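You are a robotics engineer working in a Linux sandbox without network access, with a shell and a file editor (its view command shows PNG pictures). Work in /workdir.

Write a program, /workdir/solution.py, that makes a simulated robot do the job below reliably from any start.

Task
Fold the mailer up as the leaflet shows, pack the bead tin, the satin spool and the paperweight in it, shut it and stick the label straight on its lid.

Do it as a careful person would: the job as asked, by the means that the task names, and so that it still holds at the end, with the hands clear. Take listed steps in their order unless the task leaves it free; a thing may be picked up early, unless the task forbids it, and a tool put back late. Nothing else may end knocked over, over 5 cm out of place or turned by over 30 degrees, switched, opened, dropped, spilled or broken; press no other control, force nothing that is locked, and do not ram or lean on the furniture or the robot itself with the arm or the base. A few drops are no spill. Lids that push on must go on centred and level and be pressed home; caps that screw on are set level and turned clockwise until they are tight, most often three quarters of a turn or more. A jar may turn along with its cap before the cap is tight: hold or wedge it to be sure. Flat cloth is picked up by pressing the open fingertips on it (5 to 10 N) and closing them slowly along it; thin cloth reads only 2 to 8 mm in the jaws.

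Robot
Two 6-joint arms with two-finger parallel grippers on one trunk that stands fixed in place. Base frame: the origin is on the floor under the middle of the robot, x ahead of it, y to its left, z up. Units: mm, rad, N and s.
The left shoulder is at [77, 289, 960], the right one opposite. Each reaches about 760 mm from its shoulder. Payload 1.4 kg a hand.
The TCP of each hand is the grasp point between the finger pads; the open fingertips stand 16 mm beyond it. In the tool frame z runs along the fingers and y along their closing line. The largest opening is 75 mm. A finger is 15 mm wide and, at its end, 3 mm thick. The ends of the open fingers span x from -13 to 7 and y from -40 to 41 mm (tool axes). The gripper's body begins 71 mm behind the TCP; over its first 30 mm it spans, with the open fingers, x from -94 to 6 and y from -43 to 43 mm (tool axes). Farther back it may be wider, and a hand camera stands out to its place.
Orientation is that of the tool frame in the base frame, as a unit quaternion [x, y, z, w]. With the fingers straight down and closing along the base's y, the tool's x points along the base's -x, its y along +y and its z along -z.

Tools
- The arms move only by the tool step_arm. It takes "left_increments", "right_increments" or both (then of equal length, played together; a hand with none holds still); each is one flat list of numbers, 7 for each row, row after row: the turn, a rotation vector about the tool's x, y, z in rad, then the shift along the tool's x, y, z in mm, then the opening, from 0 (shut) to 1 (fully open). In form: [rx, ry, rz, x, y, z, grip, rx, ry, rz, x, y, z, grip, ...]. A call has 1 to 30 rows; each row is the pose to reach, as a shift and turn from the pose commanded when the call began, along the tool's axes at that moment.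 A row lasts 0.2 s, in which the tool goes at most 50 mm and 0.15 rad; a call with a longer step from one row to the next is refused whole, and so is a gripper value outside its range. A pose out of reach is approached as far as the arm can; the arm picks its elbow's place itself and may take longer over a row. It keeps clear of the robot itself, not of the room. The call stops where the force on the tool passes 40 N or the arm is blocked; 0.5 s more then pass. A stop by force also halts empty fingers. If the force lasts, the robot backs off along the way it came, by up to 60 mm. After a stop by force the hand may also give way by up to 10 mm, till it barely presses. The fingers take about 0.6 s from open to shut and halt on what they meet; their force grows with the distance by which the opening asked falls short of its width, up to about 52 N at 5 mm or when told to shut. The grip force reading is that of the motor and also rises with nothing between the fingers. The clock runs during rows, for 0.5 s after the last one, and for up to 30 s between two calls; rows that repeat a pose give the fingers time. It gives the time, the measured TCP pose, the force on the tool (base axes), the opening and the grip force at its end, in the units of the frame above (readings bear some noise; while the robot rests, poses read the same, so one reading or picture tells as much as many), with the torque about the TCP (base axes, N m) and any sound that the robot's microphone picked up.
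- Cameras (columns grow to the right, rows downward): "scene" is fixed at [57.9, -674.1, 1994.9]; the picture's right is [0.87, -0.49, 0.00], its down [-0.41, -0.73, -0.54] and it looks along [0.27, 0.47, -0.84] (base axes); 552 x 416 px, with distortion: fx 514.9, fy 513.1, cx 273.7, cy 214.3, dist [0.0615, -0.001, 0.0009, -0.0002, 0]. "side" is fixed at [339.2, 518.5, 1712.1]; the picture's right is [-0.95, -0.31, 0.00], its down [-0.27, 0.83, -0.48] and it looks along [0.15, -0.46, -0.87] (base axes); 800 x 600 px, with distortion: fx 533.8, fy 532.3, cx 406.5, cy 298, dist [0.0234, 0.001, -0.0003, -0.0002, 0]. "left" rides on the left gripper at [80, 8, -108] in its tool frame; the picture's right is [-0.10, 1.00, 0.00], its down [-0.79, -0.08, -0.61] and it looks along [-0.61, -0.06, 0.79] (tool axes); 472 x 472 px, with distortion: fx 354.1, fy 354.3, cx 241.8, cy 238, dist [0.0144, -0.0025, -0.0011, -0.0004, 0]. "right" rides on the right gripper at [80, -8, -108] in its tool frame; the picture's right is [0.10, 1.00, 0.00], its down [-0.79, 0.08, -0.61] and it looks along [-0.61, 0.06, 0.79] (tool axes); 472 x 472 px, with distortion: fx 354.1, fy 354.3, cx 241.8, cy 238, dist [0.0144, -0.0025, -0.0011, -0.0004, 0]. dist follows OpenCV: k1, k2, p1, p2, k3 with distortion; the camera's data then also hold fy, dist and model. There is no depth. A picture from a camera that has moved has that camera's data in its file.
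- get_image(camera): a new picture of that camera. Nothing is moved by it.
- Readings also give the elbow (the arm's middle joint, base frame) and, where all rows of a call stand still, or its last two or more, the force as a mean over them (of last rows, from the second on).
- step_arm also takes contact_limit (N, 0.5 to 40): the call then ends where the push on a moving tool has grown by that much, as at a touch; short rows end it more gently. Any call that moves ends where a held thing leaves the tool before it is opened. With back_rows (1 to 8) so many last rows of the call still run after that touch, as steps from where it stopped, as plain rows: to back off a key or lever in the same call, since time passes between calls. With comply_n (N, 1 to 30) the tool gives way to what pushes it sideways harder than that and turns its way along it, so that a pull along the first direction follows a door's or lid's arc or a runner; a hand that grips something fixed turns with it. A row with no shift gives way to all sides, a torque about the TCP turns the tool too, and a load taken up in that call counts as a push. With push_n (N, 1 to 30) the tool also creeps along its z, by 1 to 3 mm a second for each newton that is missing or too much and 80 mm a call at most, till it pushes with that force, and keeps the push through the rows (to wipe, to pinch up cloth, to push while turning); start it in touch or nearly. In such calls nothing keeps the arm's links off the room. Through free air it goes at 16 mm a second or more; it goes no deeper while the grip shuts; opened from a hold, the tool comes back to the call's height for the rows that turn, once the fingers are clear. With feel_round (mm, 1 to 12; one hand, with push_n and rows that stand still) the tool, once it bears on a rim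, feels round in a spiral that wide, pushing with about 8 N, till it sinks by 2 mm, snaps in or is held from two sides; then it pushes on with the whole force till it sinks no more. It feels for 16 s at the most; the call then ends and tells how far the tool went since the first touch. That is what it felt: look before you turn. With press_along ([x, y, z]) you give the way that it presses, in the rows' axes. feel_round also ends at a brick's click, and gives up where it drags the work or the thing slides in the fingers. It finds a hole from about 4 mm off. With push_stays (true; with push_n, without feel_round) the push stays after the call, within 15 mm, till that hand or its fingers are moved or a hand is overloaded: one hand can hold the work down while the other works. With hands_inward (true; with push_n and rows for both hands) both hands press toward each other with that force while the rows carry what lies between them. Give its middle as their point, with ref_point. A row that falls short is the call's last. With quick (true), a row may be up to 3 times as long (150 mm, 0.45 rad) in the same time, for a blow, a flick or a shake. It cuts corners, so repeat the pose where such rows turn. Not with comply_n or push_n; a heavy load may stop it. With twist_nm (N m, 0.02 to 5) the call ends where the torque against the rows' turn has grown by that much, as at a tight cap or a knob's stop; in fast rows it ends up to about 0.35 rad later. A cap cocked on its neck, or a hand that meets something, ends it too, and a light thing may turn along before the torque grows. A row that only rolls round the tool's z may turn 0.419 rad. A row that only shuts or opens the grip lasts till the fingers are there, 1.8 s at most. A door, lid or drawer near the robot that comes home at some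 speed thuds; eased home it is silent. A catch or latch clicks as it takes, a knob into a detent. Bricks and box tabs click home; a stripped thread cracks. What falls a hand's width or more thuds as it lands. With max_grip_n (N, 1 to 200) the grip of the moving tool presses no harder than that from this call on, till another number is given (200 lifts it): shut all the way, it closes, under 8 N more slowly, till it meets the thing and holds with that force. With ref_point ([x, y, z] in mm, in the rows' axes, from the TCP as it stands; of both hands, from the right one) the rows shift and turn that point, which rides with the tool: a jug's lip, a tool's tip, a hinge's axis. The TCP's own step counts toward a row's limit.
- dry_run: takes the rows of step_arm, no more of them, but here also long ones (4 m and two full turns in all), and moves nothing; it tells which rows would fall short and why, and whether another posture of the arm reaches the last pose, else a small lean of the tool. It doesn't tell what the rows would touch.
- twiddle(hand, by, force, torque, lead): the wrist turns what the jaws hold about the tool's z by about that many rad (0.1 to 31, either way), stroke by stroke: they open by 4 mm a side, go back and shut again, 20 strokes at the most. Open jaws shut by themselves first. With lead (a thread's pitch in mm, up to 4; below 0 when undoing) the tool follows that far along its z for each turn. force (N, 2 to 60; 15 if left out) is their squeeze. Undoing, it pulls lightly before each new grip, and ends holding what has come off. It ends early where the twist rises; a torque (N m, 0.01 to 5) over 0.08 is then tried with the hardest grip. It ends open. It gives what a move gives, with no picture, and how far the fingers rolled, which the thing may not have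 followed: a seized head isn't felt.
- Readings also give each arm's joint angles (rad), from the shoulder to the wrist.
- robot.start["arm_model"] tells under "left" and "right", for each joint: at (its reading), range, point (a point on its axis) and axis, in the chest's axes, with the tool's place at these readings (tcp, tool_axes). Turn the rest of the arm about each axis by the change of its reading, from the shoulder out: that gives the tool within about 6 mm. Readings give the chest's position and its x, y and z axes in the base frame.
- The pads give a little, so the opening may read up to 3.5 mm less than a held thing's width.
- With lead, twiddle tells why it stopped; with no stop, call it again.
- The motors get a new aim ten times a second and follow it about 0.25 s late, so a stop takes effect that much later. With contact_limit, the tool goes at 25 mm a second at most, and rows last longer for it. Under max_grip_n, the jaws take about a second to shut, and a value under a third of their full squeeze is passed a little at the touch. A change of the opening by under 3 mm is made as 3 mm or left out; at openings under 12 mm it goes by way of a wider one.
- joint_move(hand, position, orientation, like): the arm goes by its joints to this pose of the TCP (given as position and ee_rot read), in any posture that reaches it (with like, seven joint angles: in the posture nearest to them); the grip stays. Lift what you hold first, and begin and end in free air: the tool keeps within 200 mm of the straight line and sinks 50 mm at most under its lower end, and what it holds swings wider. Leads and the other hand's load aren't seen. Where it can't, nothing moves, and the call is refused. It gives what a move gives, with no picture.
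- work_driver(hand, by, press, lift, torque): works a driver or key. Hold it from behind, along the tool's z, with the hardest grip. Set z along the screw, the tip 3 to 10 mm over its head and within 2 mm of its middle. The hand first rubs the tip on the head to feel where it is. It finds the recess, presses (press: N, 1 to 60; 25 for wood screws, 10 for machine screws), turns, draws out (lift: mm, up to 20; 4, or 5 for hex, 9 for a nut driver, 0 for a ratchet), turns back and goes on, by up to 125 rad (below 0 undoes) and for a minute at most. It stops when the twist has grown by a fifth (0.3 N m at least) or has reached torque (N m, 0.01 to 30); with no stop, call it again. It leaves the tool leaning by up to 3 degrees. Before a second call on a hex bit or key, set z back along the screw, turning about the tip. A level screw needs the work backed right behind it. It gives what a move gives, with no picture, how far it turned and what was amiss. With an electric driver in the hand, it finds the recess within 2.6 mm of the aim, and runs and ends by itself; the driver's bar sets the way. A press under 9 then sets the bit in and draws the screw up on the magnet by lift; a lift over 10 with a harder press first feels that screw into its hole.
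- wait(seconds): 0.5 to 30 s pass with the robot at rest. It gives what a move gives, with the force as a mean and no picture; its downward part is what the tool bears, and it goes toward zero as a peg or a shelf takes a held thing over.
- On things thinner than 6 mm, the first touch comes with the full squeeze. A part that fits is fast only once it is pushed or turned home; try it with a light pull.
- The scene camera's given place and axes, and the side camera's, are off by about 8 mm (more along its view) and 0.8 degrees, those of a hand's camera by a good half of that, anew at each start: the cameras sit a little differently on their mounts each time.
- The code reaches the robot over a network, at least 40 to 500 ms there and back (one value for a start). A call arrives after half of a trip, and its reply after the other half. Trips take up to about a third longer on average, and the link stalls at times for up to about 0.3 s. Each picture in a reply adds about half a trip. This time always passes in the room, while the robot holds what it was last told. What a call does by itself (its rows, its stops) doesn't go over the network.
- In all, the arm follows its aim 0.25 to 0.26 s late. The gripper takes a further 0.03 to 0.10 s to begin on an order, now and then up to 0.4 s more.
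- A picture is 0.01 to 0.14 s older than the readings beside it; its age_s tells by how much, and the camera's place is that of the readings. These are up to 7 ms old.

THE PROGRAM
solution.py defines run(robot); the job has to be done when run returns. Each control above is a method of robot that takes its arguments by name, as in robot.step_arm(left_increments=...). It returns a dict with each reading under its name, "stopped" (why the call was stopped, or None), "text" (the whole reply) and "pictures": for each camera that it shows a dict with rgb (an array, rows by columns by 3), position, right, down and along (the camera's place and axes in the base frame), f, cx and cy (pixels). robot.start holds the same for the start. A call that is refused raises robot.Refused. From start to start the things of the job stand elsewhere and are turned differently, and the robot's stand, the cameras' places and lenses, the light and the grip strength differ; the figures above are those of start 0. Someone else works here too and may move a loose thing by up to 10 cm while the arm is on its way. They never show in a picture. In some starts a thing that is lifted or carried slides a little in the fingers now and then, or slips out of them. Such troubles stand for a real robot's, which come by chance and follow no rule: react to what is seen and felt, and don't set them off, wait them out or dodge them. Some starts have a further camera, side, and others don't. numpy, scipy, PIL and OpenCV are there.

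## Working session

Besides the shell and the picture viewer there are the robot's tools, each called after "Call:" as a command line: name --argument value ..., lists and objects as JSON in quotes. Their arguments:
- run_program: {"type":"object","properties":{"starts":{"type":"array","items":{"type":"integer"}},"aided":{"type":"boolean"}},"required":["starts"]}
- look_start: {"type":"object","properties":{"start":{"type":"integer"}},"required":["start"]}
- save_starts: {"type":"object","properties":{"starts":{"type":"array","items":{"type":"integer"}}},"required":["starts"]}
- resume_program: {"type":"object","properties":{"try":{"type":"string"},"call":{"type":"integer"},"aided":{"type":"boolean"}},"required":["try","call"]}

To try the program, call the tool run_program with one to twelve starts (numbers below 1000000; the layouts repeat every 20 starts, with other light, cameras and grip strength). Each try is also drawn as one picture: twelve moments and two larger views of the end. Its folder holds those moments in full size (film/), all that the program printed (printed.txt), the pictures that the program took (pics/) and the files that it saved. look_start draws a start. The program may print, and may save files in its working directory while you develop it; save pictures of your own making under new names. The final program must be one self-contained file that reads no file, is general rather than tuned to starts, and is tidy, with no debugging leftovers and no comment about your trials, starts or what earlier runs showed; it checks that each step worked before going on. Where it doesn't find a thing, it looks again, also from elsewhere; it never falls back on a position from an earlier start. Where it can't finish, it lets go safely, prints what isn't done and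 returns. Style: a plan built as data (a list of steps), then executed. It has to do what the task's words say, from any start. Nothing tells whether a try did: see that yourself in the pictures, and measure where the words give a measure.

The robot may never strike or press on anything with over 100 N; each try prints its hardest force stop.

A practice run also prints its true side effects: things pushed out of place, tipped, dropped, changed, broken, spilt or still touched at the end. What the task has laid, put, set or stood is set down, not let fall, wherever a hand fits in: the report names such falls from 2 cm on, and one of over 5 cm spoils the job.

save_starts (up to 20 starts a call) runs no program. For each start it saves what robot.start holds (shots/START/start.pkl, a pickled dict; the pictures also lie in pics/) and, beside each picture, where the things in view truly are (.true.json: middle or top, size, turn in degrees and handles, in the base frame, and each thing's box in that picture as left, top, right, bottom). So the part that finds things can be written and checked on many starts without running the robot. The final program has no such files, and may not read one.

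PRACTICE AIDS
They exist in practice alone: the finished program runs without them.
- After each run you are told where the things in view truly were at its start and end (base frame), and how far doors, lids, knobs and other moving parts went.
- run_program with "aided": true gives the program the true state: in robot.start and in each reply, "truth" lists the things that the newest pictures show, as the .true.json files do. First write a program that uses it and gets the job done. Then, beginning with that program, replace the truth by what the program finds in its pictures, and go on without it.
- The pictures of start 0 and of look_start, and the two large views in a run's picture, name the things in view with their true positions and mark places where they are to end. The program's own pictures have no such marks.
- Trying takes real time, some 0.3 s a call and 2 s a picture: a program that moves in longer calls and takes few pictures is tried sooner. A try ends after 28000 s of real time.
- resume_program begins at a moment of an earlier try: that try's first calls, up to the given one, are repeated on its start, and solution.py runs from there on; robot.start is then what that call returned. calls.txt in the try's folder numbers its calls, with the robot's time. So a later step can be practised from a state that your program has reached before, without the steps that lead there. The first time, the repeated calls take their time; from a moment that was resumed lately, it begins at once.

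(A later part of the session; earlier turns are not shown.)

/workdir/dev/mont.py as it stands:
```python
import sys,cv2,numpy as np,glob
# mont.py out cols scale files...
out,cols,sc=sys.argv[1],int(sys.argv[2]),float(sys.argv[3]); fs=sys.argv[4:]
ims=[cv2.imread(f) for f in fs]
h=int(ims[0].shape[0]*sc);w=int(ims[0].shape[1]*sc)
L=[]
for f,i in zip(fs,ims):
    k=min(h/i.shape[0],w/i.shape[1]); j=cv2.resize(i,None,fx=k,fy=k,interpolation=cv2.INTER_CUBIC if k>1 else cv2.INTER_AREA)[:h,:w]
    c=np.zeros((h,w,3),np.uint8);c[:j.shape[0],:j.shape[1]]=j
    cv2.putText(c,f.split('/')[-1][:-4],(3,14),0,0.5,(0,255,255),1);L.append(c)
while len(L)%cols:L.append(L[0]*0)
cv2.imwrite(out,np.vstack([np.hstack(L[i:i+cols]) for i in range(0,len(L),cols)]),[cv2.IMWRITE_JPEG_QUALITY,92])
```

View /workdir/v/m.jpg

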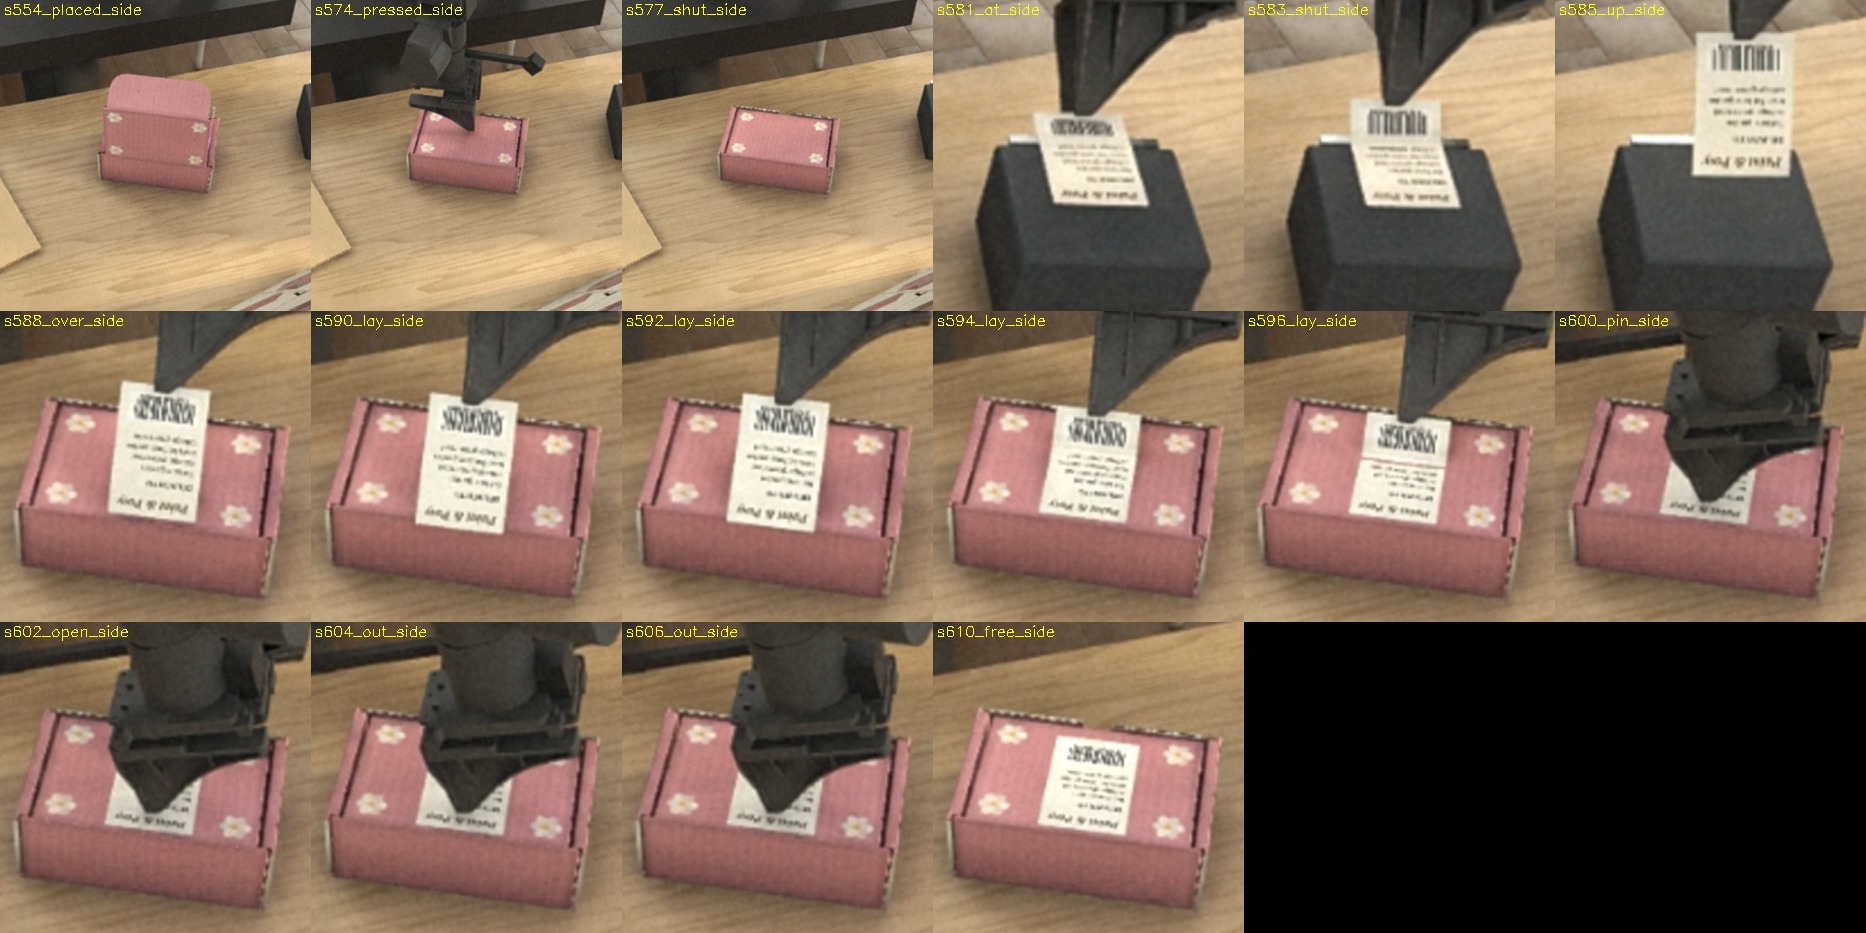

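```bash
cd /workdir && for r in 036 048 060 061 062 063 070 071; do echo "== $r"; grep -E "state|ckpt" runs/${r}*/log.txt | cut -c1-150; sed -n '/^def experiment/,/^RESUME/p' runs/${r}*/solution.py | grep -v RESUME | cut -c1-200; done 2>&1 | grep -v '^$' | head -120
```

```text
== 036
== ckpt slid call 77 t 143.1
== ckpt fear call 89 t 182.4
== ckpt fstart call 101 t 222.1
== ckpt front call 114 t 276.1
== ckpt bear call 126 t 314.6
== ckpt bstart call 138 t 355.3
== ckpt back call 153 t 420.2
def experiment(j):
    L,R=j.arms
    slide_to(j,385,95,0,L); ckpt(j,'slid')
    j.bend_ear('front wall'); sync(j); ckpt(j,'fear')
    j.start_wall('front wall'); sync(j); ckpt(j,'fstart')
    j.raise_front(130); sync(j); snap(j,'f'); ckpt(j,'front')
    j.bend_ear('back wall'); sync(j); ckpt(j,'bear')
    j.start_wall('back wall'); sync(j); ckpt(j,'bstart')
    j.raise_back(130); sync(j); snap(j,'b'); ckpt(j,'back')
== 048
== ckpt fstart call 128 t 311.0
def experiment(j):
    global PARTS; PARTS=8
    L,R=j.arms; j.angles['back wall']=41
    k=j.handle_keys('front wall','left front ear',48,(20,60),100)
    if MOCK:
        for q in k[14:]: P=j.box.inv()*q.pose; LOG('key',P.p,P.R[:,2],P.R[:,0],q.opening,j.box.R.T@q.press.force,np.round(list(q.angles.values())),j.rate(L,[q],['left front ear','front wall']))
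    j.start_wall('front wall'); sync(j); ckpt(j,'fstart'); snap(j,'f')
== 060
  state fw=90 bw=40 Lfe=-41 Lbe=18 Rfe=-41
== ckpt front call 148 t 377.1
  state fw=90 bw=62 Lfe=-41 Lbe=14 Rfe=-41
== ckpt lift call 162 t 432.0
  state fw=88 bw=89 Lfe=-41 Lbe=-12 Rfe=-41? Rbe=-16
== ckpt back call 180 t 495.5
def experiment(j):
    global PARTS; PARTS=2
    true_things(j,14)
    j.raise_front(170,12); snap(j,'f'); sync(j); ckpt(j,'front')
    if j.angles['front wall']<70: return
    j.lift_back(122); snap(j,'b'); sync(j); ckpt(j,'lift')
    PARTS=1
    j.raise_back(170,12); snap(j,'b'); sync(j); ckpt(j,'back')
== 061
  state fw=91? bw=89? Lfe=-41 Lbe=-12 Rfe=-41? Rbe=-16?
  state fw=88 bw=86 Lfe=-41 Lbe=-12 Rfe=-41 Rbe=-16
  state fw=88 bw=86 Lfe=-41 Lbe=-12 Rfe=-41 Rbe=-16
  state fw=88 bw=86 Lfe=-41 Lbe=-12 Rfe=-41 Rbe=-16
== ckpt near call 196 t 531.4
  state fw=88 bw=83 Lfe=-41 Lbe=86 Rfe=-41 Rbe=-16
  state fw=88 bw=82 Lfe=-41 Lbe=86 Rfe=-41 Rbe=90
  state fw=90 bw=82 Lfe=86 Lbe=86 Rfe=-41 Rbe=90
  state fw=90 bw=82 Lfe=86 Lbe=86 Rfe=88 Rbe=89
  state fw=90 bw=82 Lfe=86 Lbe=86 Rfe=88 Rbe=89
  state fw=90 bw=81 Lfe=86 Lbe=86 Rfe=88 Rbe=89
  state fw=90 bw=81 Lfe=86 Lbe=86 Rfe=88 Rbe=89
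  state fw=92 bw=81 Lfe=86 Lbe=86 Rfe=88 Rbe=89
== ckpt ears call 297 t 867.2
  state fw=92 bw=81 Lfe=86 Lbe=86 Rfe=88 Rbe=89 Rwt=21
== ckpt rstart call 311 t 906.5
def experiment(j):
    global PARTS; PARTS=9
    true_things(j,14); j.things['board'].high=10; snap(j,'a')
    slide_to(j,365,88,4); S(j,'near',1)
    for ear,dwell in (('left back ear',3),('right back ear',30),('left front ear',3),('right front ear',30)):
        j.fold_ear(ear,150,dwell); S(j,'e')
        if not MOCK and j.angles[ear]<50: return
    slide_to(j,385,108,4)
    j.raise_front(95); S(j,'ears',1,front_wall=90)
    PARTS=2
    j.start_side('right'); S(j,'rstart',1)
    if not MOCK and j.angles['right inner wall']<25: return
    j.raise_back(95); S(j,'square',1,back_wall=89)
    PARTS=1
    j.roll_side('right'); S(j,'rroll',1)
== 062
  state fw=92 bw=90 Lfe=86 Lbe=86 Rfe=88 Rbe=89 Rwt=21?
== ckpt square call 321 t 940.0
  state fw=92 bw=86 Lfe=79 Lbe=86 Rfe=88 Rbe=90 Row=7 Rwt=84
== ckpt rroll call 347 t 1002.9
def experiment(j):
    global PARTS; PARTS=9
    j.raise_back(95); S(j,'square',1,back_wall=89)
    PARTS=1
    j.roll_side('right'); S(j,'rroll',1)
== 063
  state fw=92 bw=81 Lfe=86 Lbe=86 Rfe=88 Rbe=89 Rwt=27 Riw=4
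== ckpt rstart call 311 t 906.4
  state fw=92 bw=90 Lfe=86 Lbe=86 Rfe=88 Rbe=89 Rwt=27? Riw=4?
== ckpt square call 321 t 940.2
  state fw=92 bw=88 Lfe=86 Lbe=86 Rfe=88 Rbe=90 Row=51 Rwt=38 Riw=63
== ckpt rroll call 349 t 1004.4
def experiment(j):
    global PARTS; PARTS=9
    j.start_side('right'); S(j,'rstart',1)
    if not MOCK and j.angles['right inner wall']+j.angles['right wall top']<25: return
    j.raise_back(95); S(j,'square',1,back_wall=89)
    PARTS=1
    j.roll_side('right'); S(j,'rroll',1)
== 070
  state fw=86 bw=85? Lfe=86 Lbe=86 Rfe=88? Rbe=89? Row=90? Rwt=80? Riw=100?
== ckpt locked call 359 t 1022.8
def experiment(j):
    adopt(j,343); R,L=j.right,j.left; L.grip=0
    j.angles.update({'right outer wall':90,'right wall top':80,'right inner wall':100,'front wall':86})
    P=R.goal
    for op,f,n in ((0,0,10),(0,10,6),(8.5,10,8),(8.5,16,6),(8.5,16,6),(8.5,22,6),(8.5,22,6),(8.5,0,4),(11,0,6),(14,0,6)):
        try: h=j.move(R,float(op),Press(-f*Z),*[P]*n)
        except Slipped: h='slip'
        show(j,f'{op} {f} ff{j.reply["right_finger_force"]} {h}',R)
    j.move(R,26.0,*[R.goal]*3,R.goal.shifted(45*Z-25*R.goal.R[:,2]),step=8); show(j,'up',R); j.travel(R,j.rest_pose(R))
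    k=Key(L.goal,22); k.pinch=True; j.unpin(L,k); j.travel(L,j.rest_pose(L)); show(j,'off',R,L)
    S(j,'locked',1)
== 071
  state fw=88 bw=88 Lfe=86 Lbe=86 Rfe=90 Rbe=90 Row=90 Rwt=89 Riw=90
== ckpt seated call 369 t 1048.6
  state fw=88 bw=88 Lfe=86 Lbe=86 Rfe=90 Rbe=90 Row=90 Rwt=89 Riw=90
== ckpt dragged call 377 t 1070.8
  state fw=88 bw=88 Lfe=86 Lbe=86 Lwt=28 Rfe=90 Rbe=90 Row=90 Rwt=89 Riw=90
== ckpt lstart call 392 t 1114.3
  state fw=89 bw=89 Lfe=90 Lbe=86? Low=90 Lwt=81 Liw=99 Rfe=90 Rbe=90 Row=90 Rwt=89 Riw=90
== ckpt lroll call 425 t 1186.3
```

```bash
cd /workdir && wc -l src/*.py dev/*.py && cat build.sh chk.sh last.sh && cat src/10_geom.py src/15_cam.py
```

```text
   100 src/10_geom.py
    62 src/15_cam.py
   255 src/20_arm.py
   121 src/30_blank.py
   130 src/32_model.py
    62 src/40_job.py
   139 src/50_moves.py
   419 src/60_fold.py
    23 src/70_pack.py
    52 src/75_lid.py
    45 src/78_label.py
    25 dev/cam.py
    26 dev/e1.py
    28 dev/e2.py
    11 dev/e3.py
     3 dev/e4.py
     9 dev/e5.py
     9 dev/e6.py
    27 dev/e7.py
   155 dev/help.py
     9 dev/kfit.py
    31 dev/kin.py
    51 dev/lib0.py
    44 dev/mock.py
    12 dev/mont.py
    14 dev/off.py
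    17 dev/prim.py
    41 dev/shape.py
  1920 total
#!/bin/bash
# build.sh exp.py [run checkpoint] : library + dev helpers + experiment
cd /workdir; cat src/[0-8]*.py dev/help.py "$1" > solution.py
if [ -n "$2" ]; then python3 - "$2" "$3" >> solution.py <<'P'
import sys,pickle,base64,zlib,glob
f=glob.glob(f'runs/{sys.argv[1]}*/ck_{sys.argv[2]}.pkl');assert len(f)==1,f
b=open(f[0],'rb').read();print('\nRESUME =',repr(base64.b64encode(zlib.compress(b))))
print('resume',f[0].split('/')[1],'call',pickle.loads(b)['n'],file=sys.stderr)
P
fi
python3 -m py_compile solution.py
#!/bin/bash
# chk.sh exp run ckpt : build and mock
cd /workdir; ./build.sh "$@" && python3 dev/mock.py ${S:-14} && grep -E "${G:-stroke|slide|travel}" /tmp/mock/log.txt | sed -E 's/np.float64//g; s/\(([-0-9]+\.[0-9])[0-9]+\)/\1/g' | cut -c1-${W:-170}
#!/bin/bash
# last.sh [cols scale] : log and montage of the last run
cd /workdir; d=$(ls -d runs/* | tail -1); date +%T; echo $d; sed -E "s/np.float64//g; s/([0-9]\.[0-9])[0-9]{4,}/\1/g" $d/log.txt | sed -E "s/,74[0-9] (-?[0-9]+) t0/ \1/; s/ op0.0//; s/\[ /[/g; s/  +/ /g" | grep -vE "${X:-^   pin }" | cut -c1-${W:-170} | tail -n ${N:-60}
rm -f v/m.jpg; ls $d/s*_*.png >/dev/null 2>&1 && python3 dev/mont.py v/m.jpg ${1:-4} ${2:-0.85} $(ls $d/s[0-9]*.png)
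"""Fold the mailer, pack it, shut it and label it.

Units are mm, degrees (for card and hand angles) and rad (for joints). The flat blank serves as the target by which
both arms and all cameras are calibrated; from then on poses are those of the true fingertips.
"""
import copy
from functools import partial
from itertools import product

import cv2
import numpy as np
from scipy.ndimage import map_coordinates
from scipy.optimize import least_squares
from scipy.spatial import cKDTree
from scipy.spatial.transform import Rotation, Slerp

TABLE = 740.0                       # height of the table's top
X, Y, Z = np.eye(3)


class Failed(Exception):
    """A step did not do what it should."""


class Slipped(Failed):
    """What the fingers held has left them."""


# ---------------------------------------------------------------- geometry

def vec(*v):
    return np.array(v, float)


def unit(v):
    return v / (np.linalg.norm(v, axis=-1, keepdims=True) + 1e-12)


def turn(axis, degrees):
    return Rotation.from_rotvec(np.radians(degrees) * unit(np.asarray(axis, float))).as_matrix()


def exp_rot(v):
    return Rotation.from_rotvec(v).as_matrix()


def log_rot(R):
    return Rotation.from_matrix(R).as_rotvec()


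def sind(a):
    return np.sin(np.radians(a))


def cosd(a):
    return np.cos(np.radians(a))


def wrap(degrees, period=360.0):
    return (degrees + period / 2) % period - period / 2


class Pose:
    """A rigid placement: pose(points) maps points out of it, a * b chains two."""

    def __init__(self, p=(0, 0, 0), R=np.eye(3)):
        self.p, self.R = np.array(p, float), np.array(R, float)

    def __call__(self, points):
        return np.asarray(points, float) @ self.R.T + self.p

    def __mul__(self, other):
        return Pose(self(other.p), self.R @ other.R)

    def inv(self):
        return Pose(-self.R.T @ self.p, self.R.T)

    def shifted(self, d):
        return Pose(self.p + d, self.R)

    def towards(self, other, t):
        return Pose(self.p + (other.p - self.p) * t, self.R @ exp_rot(log_rot(self.R.T @ other.R) * t))

    @property
    def yaw(self):
        return np.degrees(np.arctan2(self.R[1, 0], self.R[0, 0]))


def flat(x, y, yaw, z=TABLE):
    return Pose((x, y, z), turn(Z, yaw))


def hinge(point, axis, degrees):
    R = turn(axis, degrees)
    return Pose(point - R @ point, R)


def hand(yaw=0.0, lean=0.0, towards=0.0):
    """Fingers down and turned by yaw (at 0 the camera looks along x), then leant so that they point to a bearing."""
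    return turn(turn(Z, towards) @ -Y, lean) @ turn(Z, yaw) @ np.diag([-1.0, 1.0, -1.0])


# ---------------------------------------------------------------- cameras

class Camera:
    """One picture with its lens and place."""

    def __init__(self, data):
        axes = np.array([data["right"], data["down"], data["along"]], float).T
        self.pose = Pose(data["position"], Rotation.from_matrix(axes).as_matrix())
        self.focal, self.centre = vec(data["f"], data.get("fy", data["f"])), vec(data["cx"], data["cy"])
        self.dist = np.array(data.get("dist", np.zeros(5)), float)
        self.rgb = np.ascontiguousarray(data["rgb"])
        logs = np.log(self.rgb.astype(np.float32) + 4)
        self.pink = logs[..., 0] + logs[..., 2] - 2 * logs[..., 1]
        dark = cv2.morphologyEx((self.rgb.max(axis=2) < 70).astype(np.uint8), cv2.MORPH_OPEN, np.ones((5, 5)))
        self.hidden = cv2.dilate(dark, np.ones((5, 5)))

    def at(self, pose):
        other = copy.copy(self)
        other.pose = pose
        return other

    def pixels(self, local):
        """Pixels of points given in the camera's own axes."""
        x, y = (local[..., i] / np.maximum(local[..., 2], 1.0) for i in (0, 1))
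        r2 = np.minimum(x * x + y * y, 3.0)
        k1, k2, p1, p2, _ = self.dist
        radial = 1 + k1 * r2 + k2 * r2 * r2
        return np.stack([x * radial + 2 * p1 * x * y + p2 * (r2 + 2 * x * x),
                         y * radial + 2 * p2 * x * y + p1 * (r2 + 2 * y * y)], axis=-1) * self.focal + self.centre

    def project(self, points):
        return self.pixels((np.asarray(points, float) - self.pose.p) @ self.pose.R)

    def on_level(self, pixels, z):
        """Where the pixels' rays meet a level plane."""
        K = np.array([[self.focal[0], 0, self.centre[0]], [0, self.focal[1], self.centre[1]], [0, 0, 1]])
        xy = cv2.undistortPoints(np.asarray(pixels, float).reshape(-1, 1, 2), K, self.dist).reshape(-1, 2)
        rays = np.c_[xy, np.ones(len(xy))] @ self.pose.R.T
        return self.pose.p + rays * (z - self.pose.p[2]) / rays[:, 2:]

    def sample(self, image, points, outside=0):
        """The image's values at a grid of points in space."""
        uv = self.project(points).astype(np.float32)
        return cv2.remap(image, uv[..., 0], uv[..., 1], cv2.INTER_LINEAR, borderValue=outside)

    def card_edges(self, points, along, outward, reach):
        """Seek the step from card to no card across each projected edge point: (found, pixel, normal)."""
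        uv = self.project(points)
        tangent = unit(self.project(points + 0.5 * along) - uv)
        normal = np.c_[-tangent[:, 1], tangent[:, 0]]
        normal *= np.sign(((self.project(points + outward) - uv) * normal).sum(axis=1))[:, None]
        t = np.arange(-reach - 1.5, reach + 1.6, 0.5)
        grid = (uv[:, None] + t[:, None] * normal[:, None])[..., ::-1].transpose(2, 0, 1)
        value, hidden = map_coordinates(self.pink, grid, order=1), map_coordinates(self.hidden, grid, order=0, cval=1) > 0
        step, t = np.where(hidden[:, :-6] | hidden[:, 6:], 0, value[:, :-6] - value[:, 6:]), t[3:-3]
        best = np.argmax(step * (1 - 0.3 * np.abs(t) / reach), axis=1)
        peak = step[np.arange(len(best)), best]
        weight = np.clip(step - 0.6 * peak[:, None], 0, None) * (np.abs(t - t[best, None]) < 3)
        offset = (weight * t).sum(axis=1) / (weight.sum(axis=1) + 1e-9)
        return peak > 0.2, uv + offset[:, None] * normal, normal
```

```bash
cd /workdir && cat src/20_arm.py
```

```text
# ---------------------------------------------------------------- arms

TIP = vec(0, 0, 16)                 # the fingertips, from the TCP
PAD = vec(0, 0, -11)                # where the pads bear, from the fingertips
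OPENING = 75.0
PINS = 60.0, 32.0                   # the openings of a hand that holds the mailer down
STICTION = vec(2, 6, 4, 4, 4, 4) / 1000       # how far each joint stays behind its aim
STIFFNESS = vec(75, 75, 72, 15.5, 11, 10) * 1000    # of the motors, in N mm a rad
FLEX = vec(2, 0.8, 2.2, 5, 9, 10) / 1e6             # of the links, which the readings don't show, in rad a N mm
BACKLASH = vec(2, 1, 0, 0, 0.3, 0.3) / 1000   # how far each link stays behind its motor
# What is calibrated, as (expected value, spread): joint zeros; turn and shift of the camera's mount; turn and shift of
# the arm's foot; give of the joints under the arm's weight.
ARM_PRIOR = np.array([(0, .03)] * 3 + [(0, .07)] * 3 + [(0, .005)] * 3 + [(0, 3.5)] * 3 + [(0, .01), (-.015, .015), (0, .03)]
                     + [(0, 20)] * 3 + [(.006, .005), (.025, .012), (.13, .05), (.22, .08)]).T


class Press:
    """A force that the hand is to exert at a point given from the fingertips, in the hand's axes."""

    def __init__(self, force=(0, 0, 0), at=(0, 0, 0), torque=(0, 0, 0)):
        self.force, self.at, self.torque = np.array([force, at, torque], float)

    def wrench(self, pose):
        return np.r_[self.force, np.cross(pose.R @ self.at, self.force) + self.torque]


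class Key:
    """One moment of a stroke: the fingertips' pose and opening, what they press with, the panels' angles then, and
    by how many degrees the touch is aslant to the way that the panel goes."""

    def __init__(self, pose, opening, press=Press(), angles=None, slant=0.0):
        self.pose, self.opening, self.press, self.angles, self.slant = pose, opening, press, angles, slant
        self.holds = False          # whether the fingertip must be found to hold an edge here
        self.pinch = False          # whether the fingers are to shut here
        self.firm = False           # whether the fingertips must have got here before they go on
        self.peak = False           # whether the stroke has done its work here

    def shifted(self, d):
        return Key(self.pose.shifted(d), self.opening, angles=self.angles)

    def aimed(self, off):
        return Key(self.pose.shifted(off), self.opening, self.press, self.angles)

    def backed(self, distance):
        return self.shifted(-distance * self.pose.R[:, 2])


class Arm:
    """Kinematics of one arm, as its motors read them and as they truly are."""

    def __init__(self, start, name):
        model = start["arm_model"][name]
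        chest = Pose(start["chest position"], np.array(start["chest axes"]).T)
        self.name, self.side = name, 1 if name == "left" else -1
        self.joints = [i for i, a in enumerate(model["axis"]) if np.any(a)]
        self.zero, self.limits = np.array(model["at"])[self.joints], np.array(model["range"])[self.joints]
        self.points = chest(model["point"])[self.joints]
        self.axes = unit(np.array(model["axis"])[self.joints] @ chest.R.T)
        self.cross = np.array([np.cross(np.eye(3), a) for a in self.axes])
        self.tool = chest * Pose(model["tcp"], Rotation.from_matrix(np.array(model["tool_axes"]).T).as_matrix())
        self.mount = self.tool.inv() * Camera(start["pictures"][name]).pose
        self.errors = ARM_PRIOR[0].copy()
        self.q = self.zero.copy()           # as last read
        self.aim = self.zero.copy()         # where the joints should be
        self.sent = self.tool               # the pose last commanded
        self.drift = np.zeros(6)            # which way each joint last went, -1 to 1
        self.trim = np.zeros(6)             # added to the aim to make up for what the readings show
        self.grip = 1.0
        self.load = 0.0                     # the radius of what the fingers carry
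        self.wrench = np.zeros(6)           # the force and torque that the hand is told to exert

    def chain(self, q):
        """TCP place and axes, joint places and joint axes, for any array of joint readings."""
        R, t = np.eye(3), np.zeros(3)
        points, axes = np.empty(q.shape + (3,)), np.empty(q.shape + (3,))
        d = (q - self.zero)[..., None, None]
        turns = np.eye(3) + np.sin(d) * self.cross + (1 - np.cos(d)) * (self.cross @ self.cross)
        for j in range(6):
            points[..., j, :], axes[..., j, :] = R @ self.points[j] + t, R @ self.axes[j]
            R = R @ turns[..., j, :, :]
            t = points[..., j, :] - R @ self.points[j]
        return R @ self.tool.p + t, R @ self.tool.R, points, axes

    def true_chain(self, q, drift=0.0, errors=None):
        """The same for the true arm, with the fingertips' place for the TCP's."""
        e = self.errors if errors is None else errors
        p, R, points, axes = self.chain(q)
        load = np.zeros(q.shape)
        for centre, last, mass in ((points[..., 2, :], 2, 1.5), (points[..., 3, :], 3, 1.2), (p - R @ vec(44, 0, 110), 5, 1)):
            arm = centre[..., None, :] - points[..., :last, :]
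            load[..., :last] += mass * (arm[..., 0] * axes[..., :last, 1] - arm[..., 1] * axes[..., :last, 0]) / 1000
        p, R, points, axes = self.chain(q + e[:6] + load * np.r_[0, e[18:22], 0] - drift * BACKLASH)
        foot, about = exp_rot(e[12:15]), vec(380, 100, TABLE)
        shift = about - foot @ about + e[15:18]
        return (p + R @ TIP) @ foot.T + shift, foot @ R, points @ foot.T + shift, axes @ foot.T

    def true_mount(self, errors=None):
        """The camera, from the fingertips."""
        e = self.errors if errors is None else errors
        return Pose(self.mount.p + e[9:12] - TIP, exp_rot(e[6:9]) @ self.mount.R)

    def torques(self, q, wrench):
        tip, _, points, axes = self.true_chain(q)
        return (np.cross(axes, tip[..., None, :] - points) * wrench[..., None, :3] + axes * wrench[..., None, 3:]).sum(axis=-1)

    def give(self, q, wrench):
        """How far the joints' aims must lead for the hand to exert this."""
        return self.torques(q, wrench) * (1 / STIFFNESS + FLEX)

    @property
    def pose(self):
        return Pose(*self.true_chain(self.q - FLEX * self.torques(self.q, self.wrench), self.drift)[:2])

    @property
    def felt(self):
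        """The force that the fingertips exert, from how far the joints are behind their aims."""
        torques = (self.aim + self.give(self.aim, self.wrench) - self.q) * STIFFNESS
        levers = self.torques(self.q, np.eye(6)[:3]).T
        weights = 1 / (STICTION * STIFFNESS + 0.1 * np.abs(torques))
        return np.linalg.lstsq(levers * weights[:, None], torques * weights, rcond=None)[0]

    @property
    def goal(self):
        return Pose(*self.true_chain(self.aim)[:2])

    def solve(self, poses, q=None):
        """Joint readings that bring the fingertips to these poses, and how far each is from the joints' ends."""
        p, R = np.array([a.p for a in poses]), np.array([a.R for a in poses])
        q = np.broadcast_to(self.aim if q is None else q, (len(poses), 6)).copy()
        size, busy = np.full(len(q), np.inf), np.arange(len(q))
        for _ in range(40):
            at, axes_at, points, axes = self.true_chain(q[busy])
            miss = np.c_[(p[busy] - at) / 200, log_rot(R[busy] @ axes_at.swapaxes(1, 2))]
            before, size[busy] = size[busy], np.linalg.norm(miss, axis=1)
            J = np.concatenate([np.cross(axes, at[:, None] - points) / 200, axes], axis=2)
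            damping = (1e-4 + 0.05 * size[busy])[:, None, None] * np.eye(6)
            step = np.linalg.solve(J @ J.swapaxes(1, 2) + damping, J @ miss[..., None])[..., 0]
            q[busy] += step / np.maximum(1, np.abs(step).max(axis=1, keepdims=True) / 0.4)
            busy = busy[(size[busy] > 2e-4) & (size[busy] < 0.97 * before)]
            if not len(busy):
                break
        room = np.minimum(q - self.limits[:, 0], self.limits[:, 1] - q)
        room[:, 2] = np.minimum(room[:, 2], q[:, 2] - 0.3)
        return q, np.where(size < 2e-3, room.min(axis=1), -1.0)

    def posture(self, poses):
        """Solve from the arm's usual posture, turned towards each pose."""
        d = np.array([a.p for a in poses]) - self.points[0]
        q = np.tile(vec(0, 0.7, 1.4, 0.9, 1.57, 0), (len(poses), 1))
        q[:, 0] = np.arctan2(d[:, 1], d[:, 0]) * self.axes[0, 2]
        return self.solve(poses, q)

    def line(self, *stops, step=30.0, swing=7.0):
        """Rows along straight lines. A stop is a pose, or else an opening in mm or a Press for the poses after it."""
        poses, grips, wrenches, last, grip, wrench, press = [], [], [], self.goal, self.grip, self.wrench, None
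        for stop in stops:
            if isinstance(stop, Press):
                press = stop
            elif not isinstance(stop, Pose):
                grip = min(1.0, stop / OPENING)
            else:
                after = wrench if press is None else press.wrench(stop)
                angle = np.degrees(np.linalg.norm(log_rot(last.R.T @ stop.R)))
                n = int(np.ceil(max(np.linalg.norm(stop.p - last.p) / step, angle / swing, np.abs(after - wrench)[:3].max() / 4, 1e-3)))
                poses += [last.towards(stop, (i + 1) / n) for i in range(n)]
                grips += [grip] * n
                wrenches += list(np.linspace(wrench, after, n + 1)[1:])
                last, wrench = stop, after
        q, room = self.posture(poses)
        if room.min() < 0.03:
            raise Failed(f"the {self.name} hand cannot reach {poses[room.argmin()].p.round()}")
        return list(zip(q, grips, wrenches))

    def sweep(self, pose, opening=None):
        """Rows that turn the joints evenly to a pose."""
        (q,), (room,) = self.posture([pose])
        if room < 0.03:
            raise Failed(f"the {self.name} hand cannot reach {pose.p.round()}")
        return self.sweep_joints(q, opening=opening)

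    def sweep_joints(self, *stops, opening=None):
        """Rows that turn the joints evenly through these readings, easing off and in."""
        grip, path = self.grip if opening is None else min(1.0, opening / OPENING), np.array([self.aim, *stops])
        gone = np.r_[0, np.cumsum((np.abs(np.diff(path, axis=0)) * vec(1, 1, 1, 0.8, 0.8, 0.7)).max(axis=1) + 1e-6)]
        t = np.linspace(0, 1, 4 + int(gone[-1] / 0.075))[1:]
        return [(q, grip, np.zeros(6)) for q in np.transpose([np.interp(t * t * (3 - 2 * t) * gone[-1], gone, j) for j in path.T])]

    def commands(self, rows):
        """The TCP poses to send for these rows: ahead of their aims by what the joints stick and give."""
        out, aim, drift, last = [], self.aim, self.drift, self.sent
        for q, grip, wrench in rows:
            drift = np.clip(drift + (q - aim) / 0.002, -1, 1)
            pose = Pose(*self.chain(q + drift * STICTION + self.give(q, wrench) + self.trim)[:2])
            n = int(max(np.linalg.norm(pose.p - last.p) / 48, np.linalg.norm(log_rot(last.R.T @ pose.R)) / 0.145)) + 1
            out += [(last.towards(pose, (i + 1) / n), grip, q, drift, wrench) for i in range(n)]
            aim, last = q, pose
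        return out


class Machine:
    """The robot: plays rows on both arms and keeps their state."""

    def __init__(self, robot):
        self.robot, self.reply = robot, robot.start
        self.left, self.right = self.arms = [Arm(robot.start, name) for name in ("left", "right")]
        self.read(robot.start)

    def read(self, reply):
        self.reply = reply
        for arm in self.arms:
            tcp = Pose(reply[arm.name + "_position"], Rotation.from_quat(reply[arm.name + "_ee_rot"]).as_matrix())
            arm.q = np.array(reply[arm.name + "_joint angles"])[arm.joints]
            p, R, points, axes = arm.chain(arm.q)
            J = np.c_[np.cross(axes, p - points) / 0.1, axes / 0.001].T
            miss = np.r_[(tcp.p - p) / 0.1, log_rot(tcp.R @ R.T) / 0.001]
            arm.q += np.linalg.solve(J.T @ J + np.eye(6) / 0.001 ** 2, J.T @ miss)
            arm.tcp, arm.opening = tcp, reply[arm.name + "_opening"]
            arm.force = np.array(reply[arm.name + "_contact_force"])

    def play(self, rows, **options):
        """Play {arm: rows} together; the shorter list waits at its end. Tells what was heard."""
        plans = {arm: arm.commands(r) for arm, r in rows.items()}
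        count, heard = max(map(len, plans.values())), ""
        for first in range(0, count, 30):
            args = {}
            for arm, plan in plans.items():
                part = (plan + plan[-1:] * count)[first:min(count, first + 30)]
                steps = [(arm.sent.inv() * pose, grip) for pose, grip, *_ in part]
                args[arm.name + "_increments"] = [float(v) for s, grip in steps for v in (*log_rot(s.R), *s.p, grip)]
                arm.sent, arm.grip, arm.aim, arm.drift, arm.wrench = part[-1]
            self.read(self.robot.step_arm(**args, **options))
            heard += str(self.reply["text"].partition("heard:")[2].split("\n")[0])
            if self.reply["stopped"] or "out of reach" in self.reply["text"]:
                for arm in plans:
                    arm.sent, arm.aim, arm.trim, arm.wrench = arm.tcp, arm.q.copy(), np.zeros(6), np.zeros(6)
                if "held thing left" in str(self.reply["stopped"]):
                    raise Slipped(self.reply["stopped"])
                raise Failed(f"the arm stopped short: {self.reply['stopped'] or 'out of reach'}")
        return heard

    def move(self, arm, *stops, step=30.0, swing=7.0, **options):
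        return self.play({arm: arm.line(*stops, step=step, swing=swing)}, **options)

    def settle(self):
        """Wait till the arms have stopped swinging."""
        for _ in range(5):
            before = np.array([arm.q for arm in self.arms])
            self.read(self.robot.wait(seconds=0.6))
            if np.abs(before - [arm.q for arm in self.arms]).max() < 0.0015:
                break

    def picture(self, name):
        return Camera(self.robot.get_image(camera=name)["pictures"][name])
```

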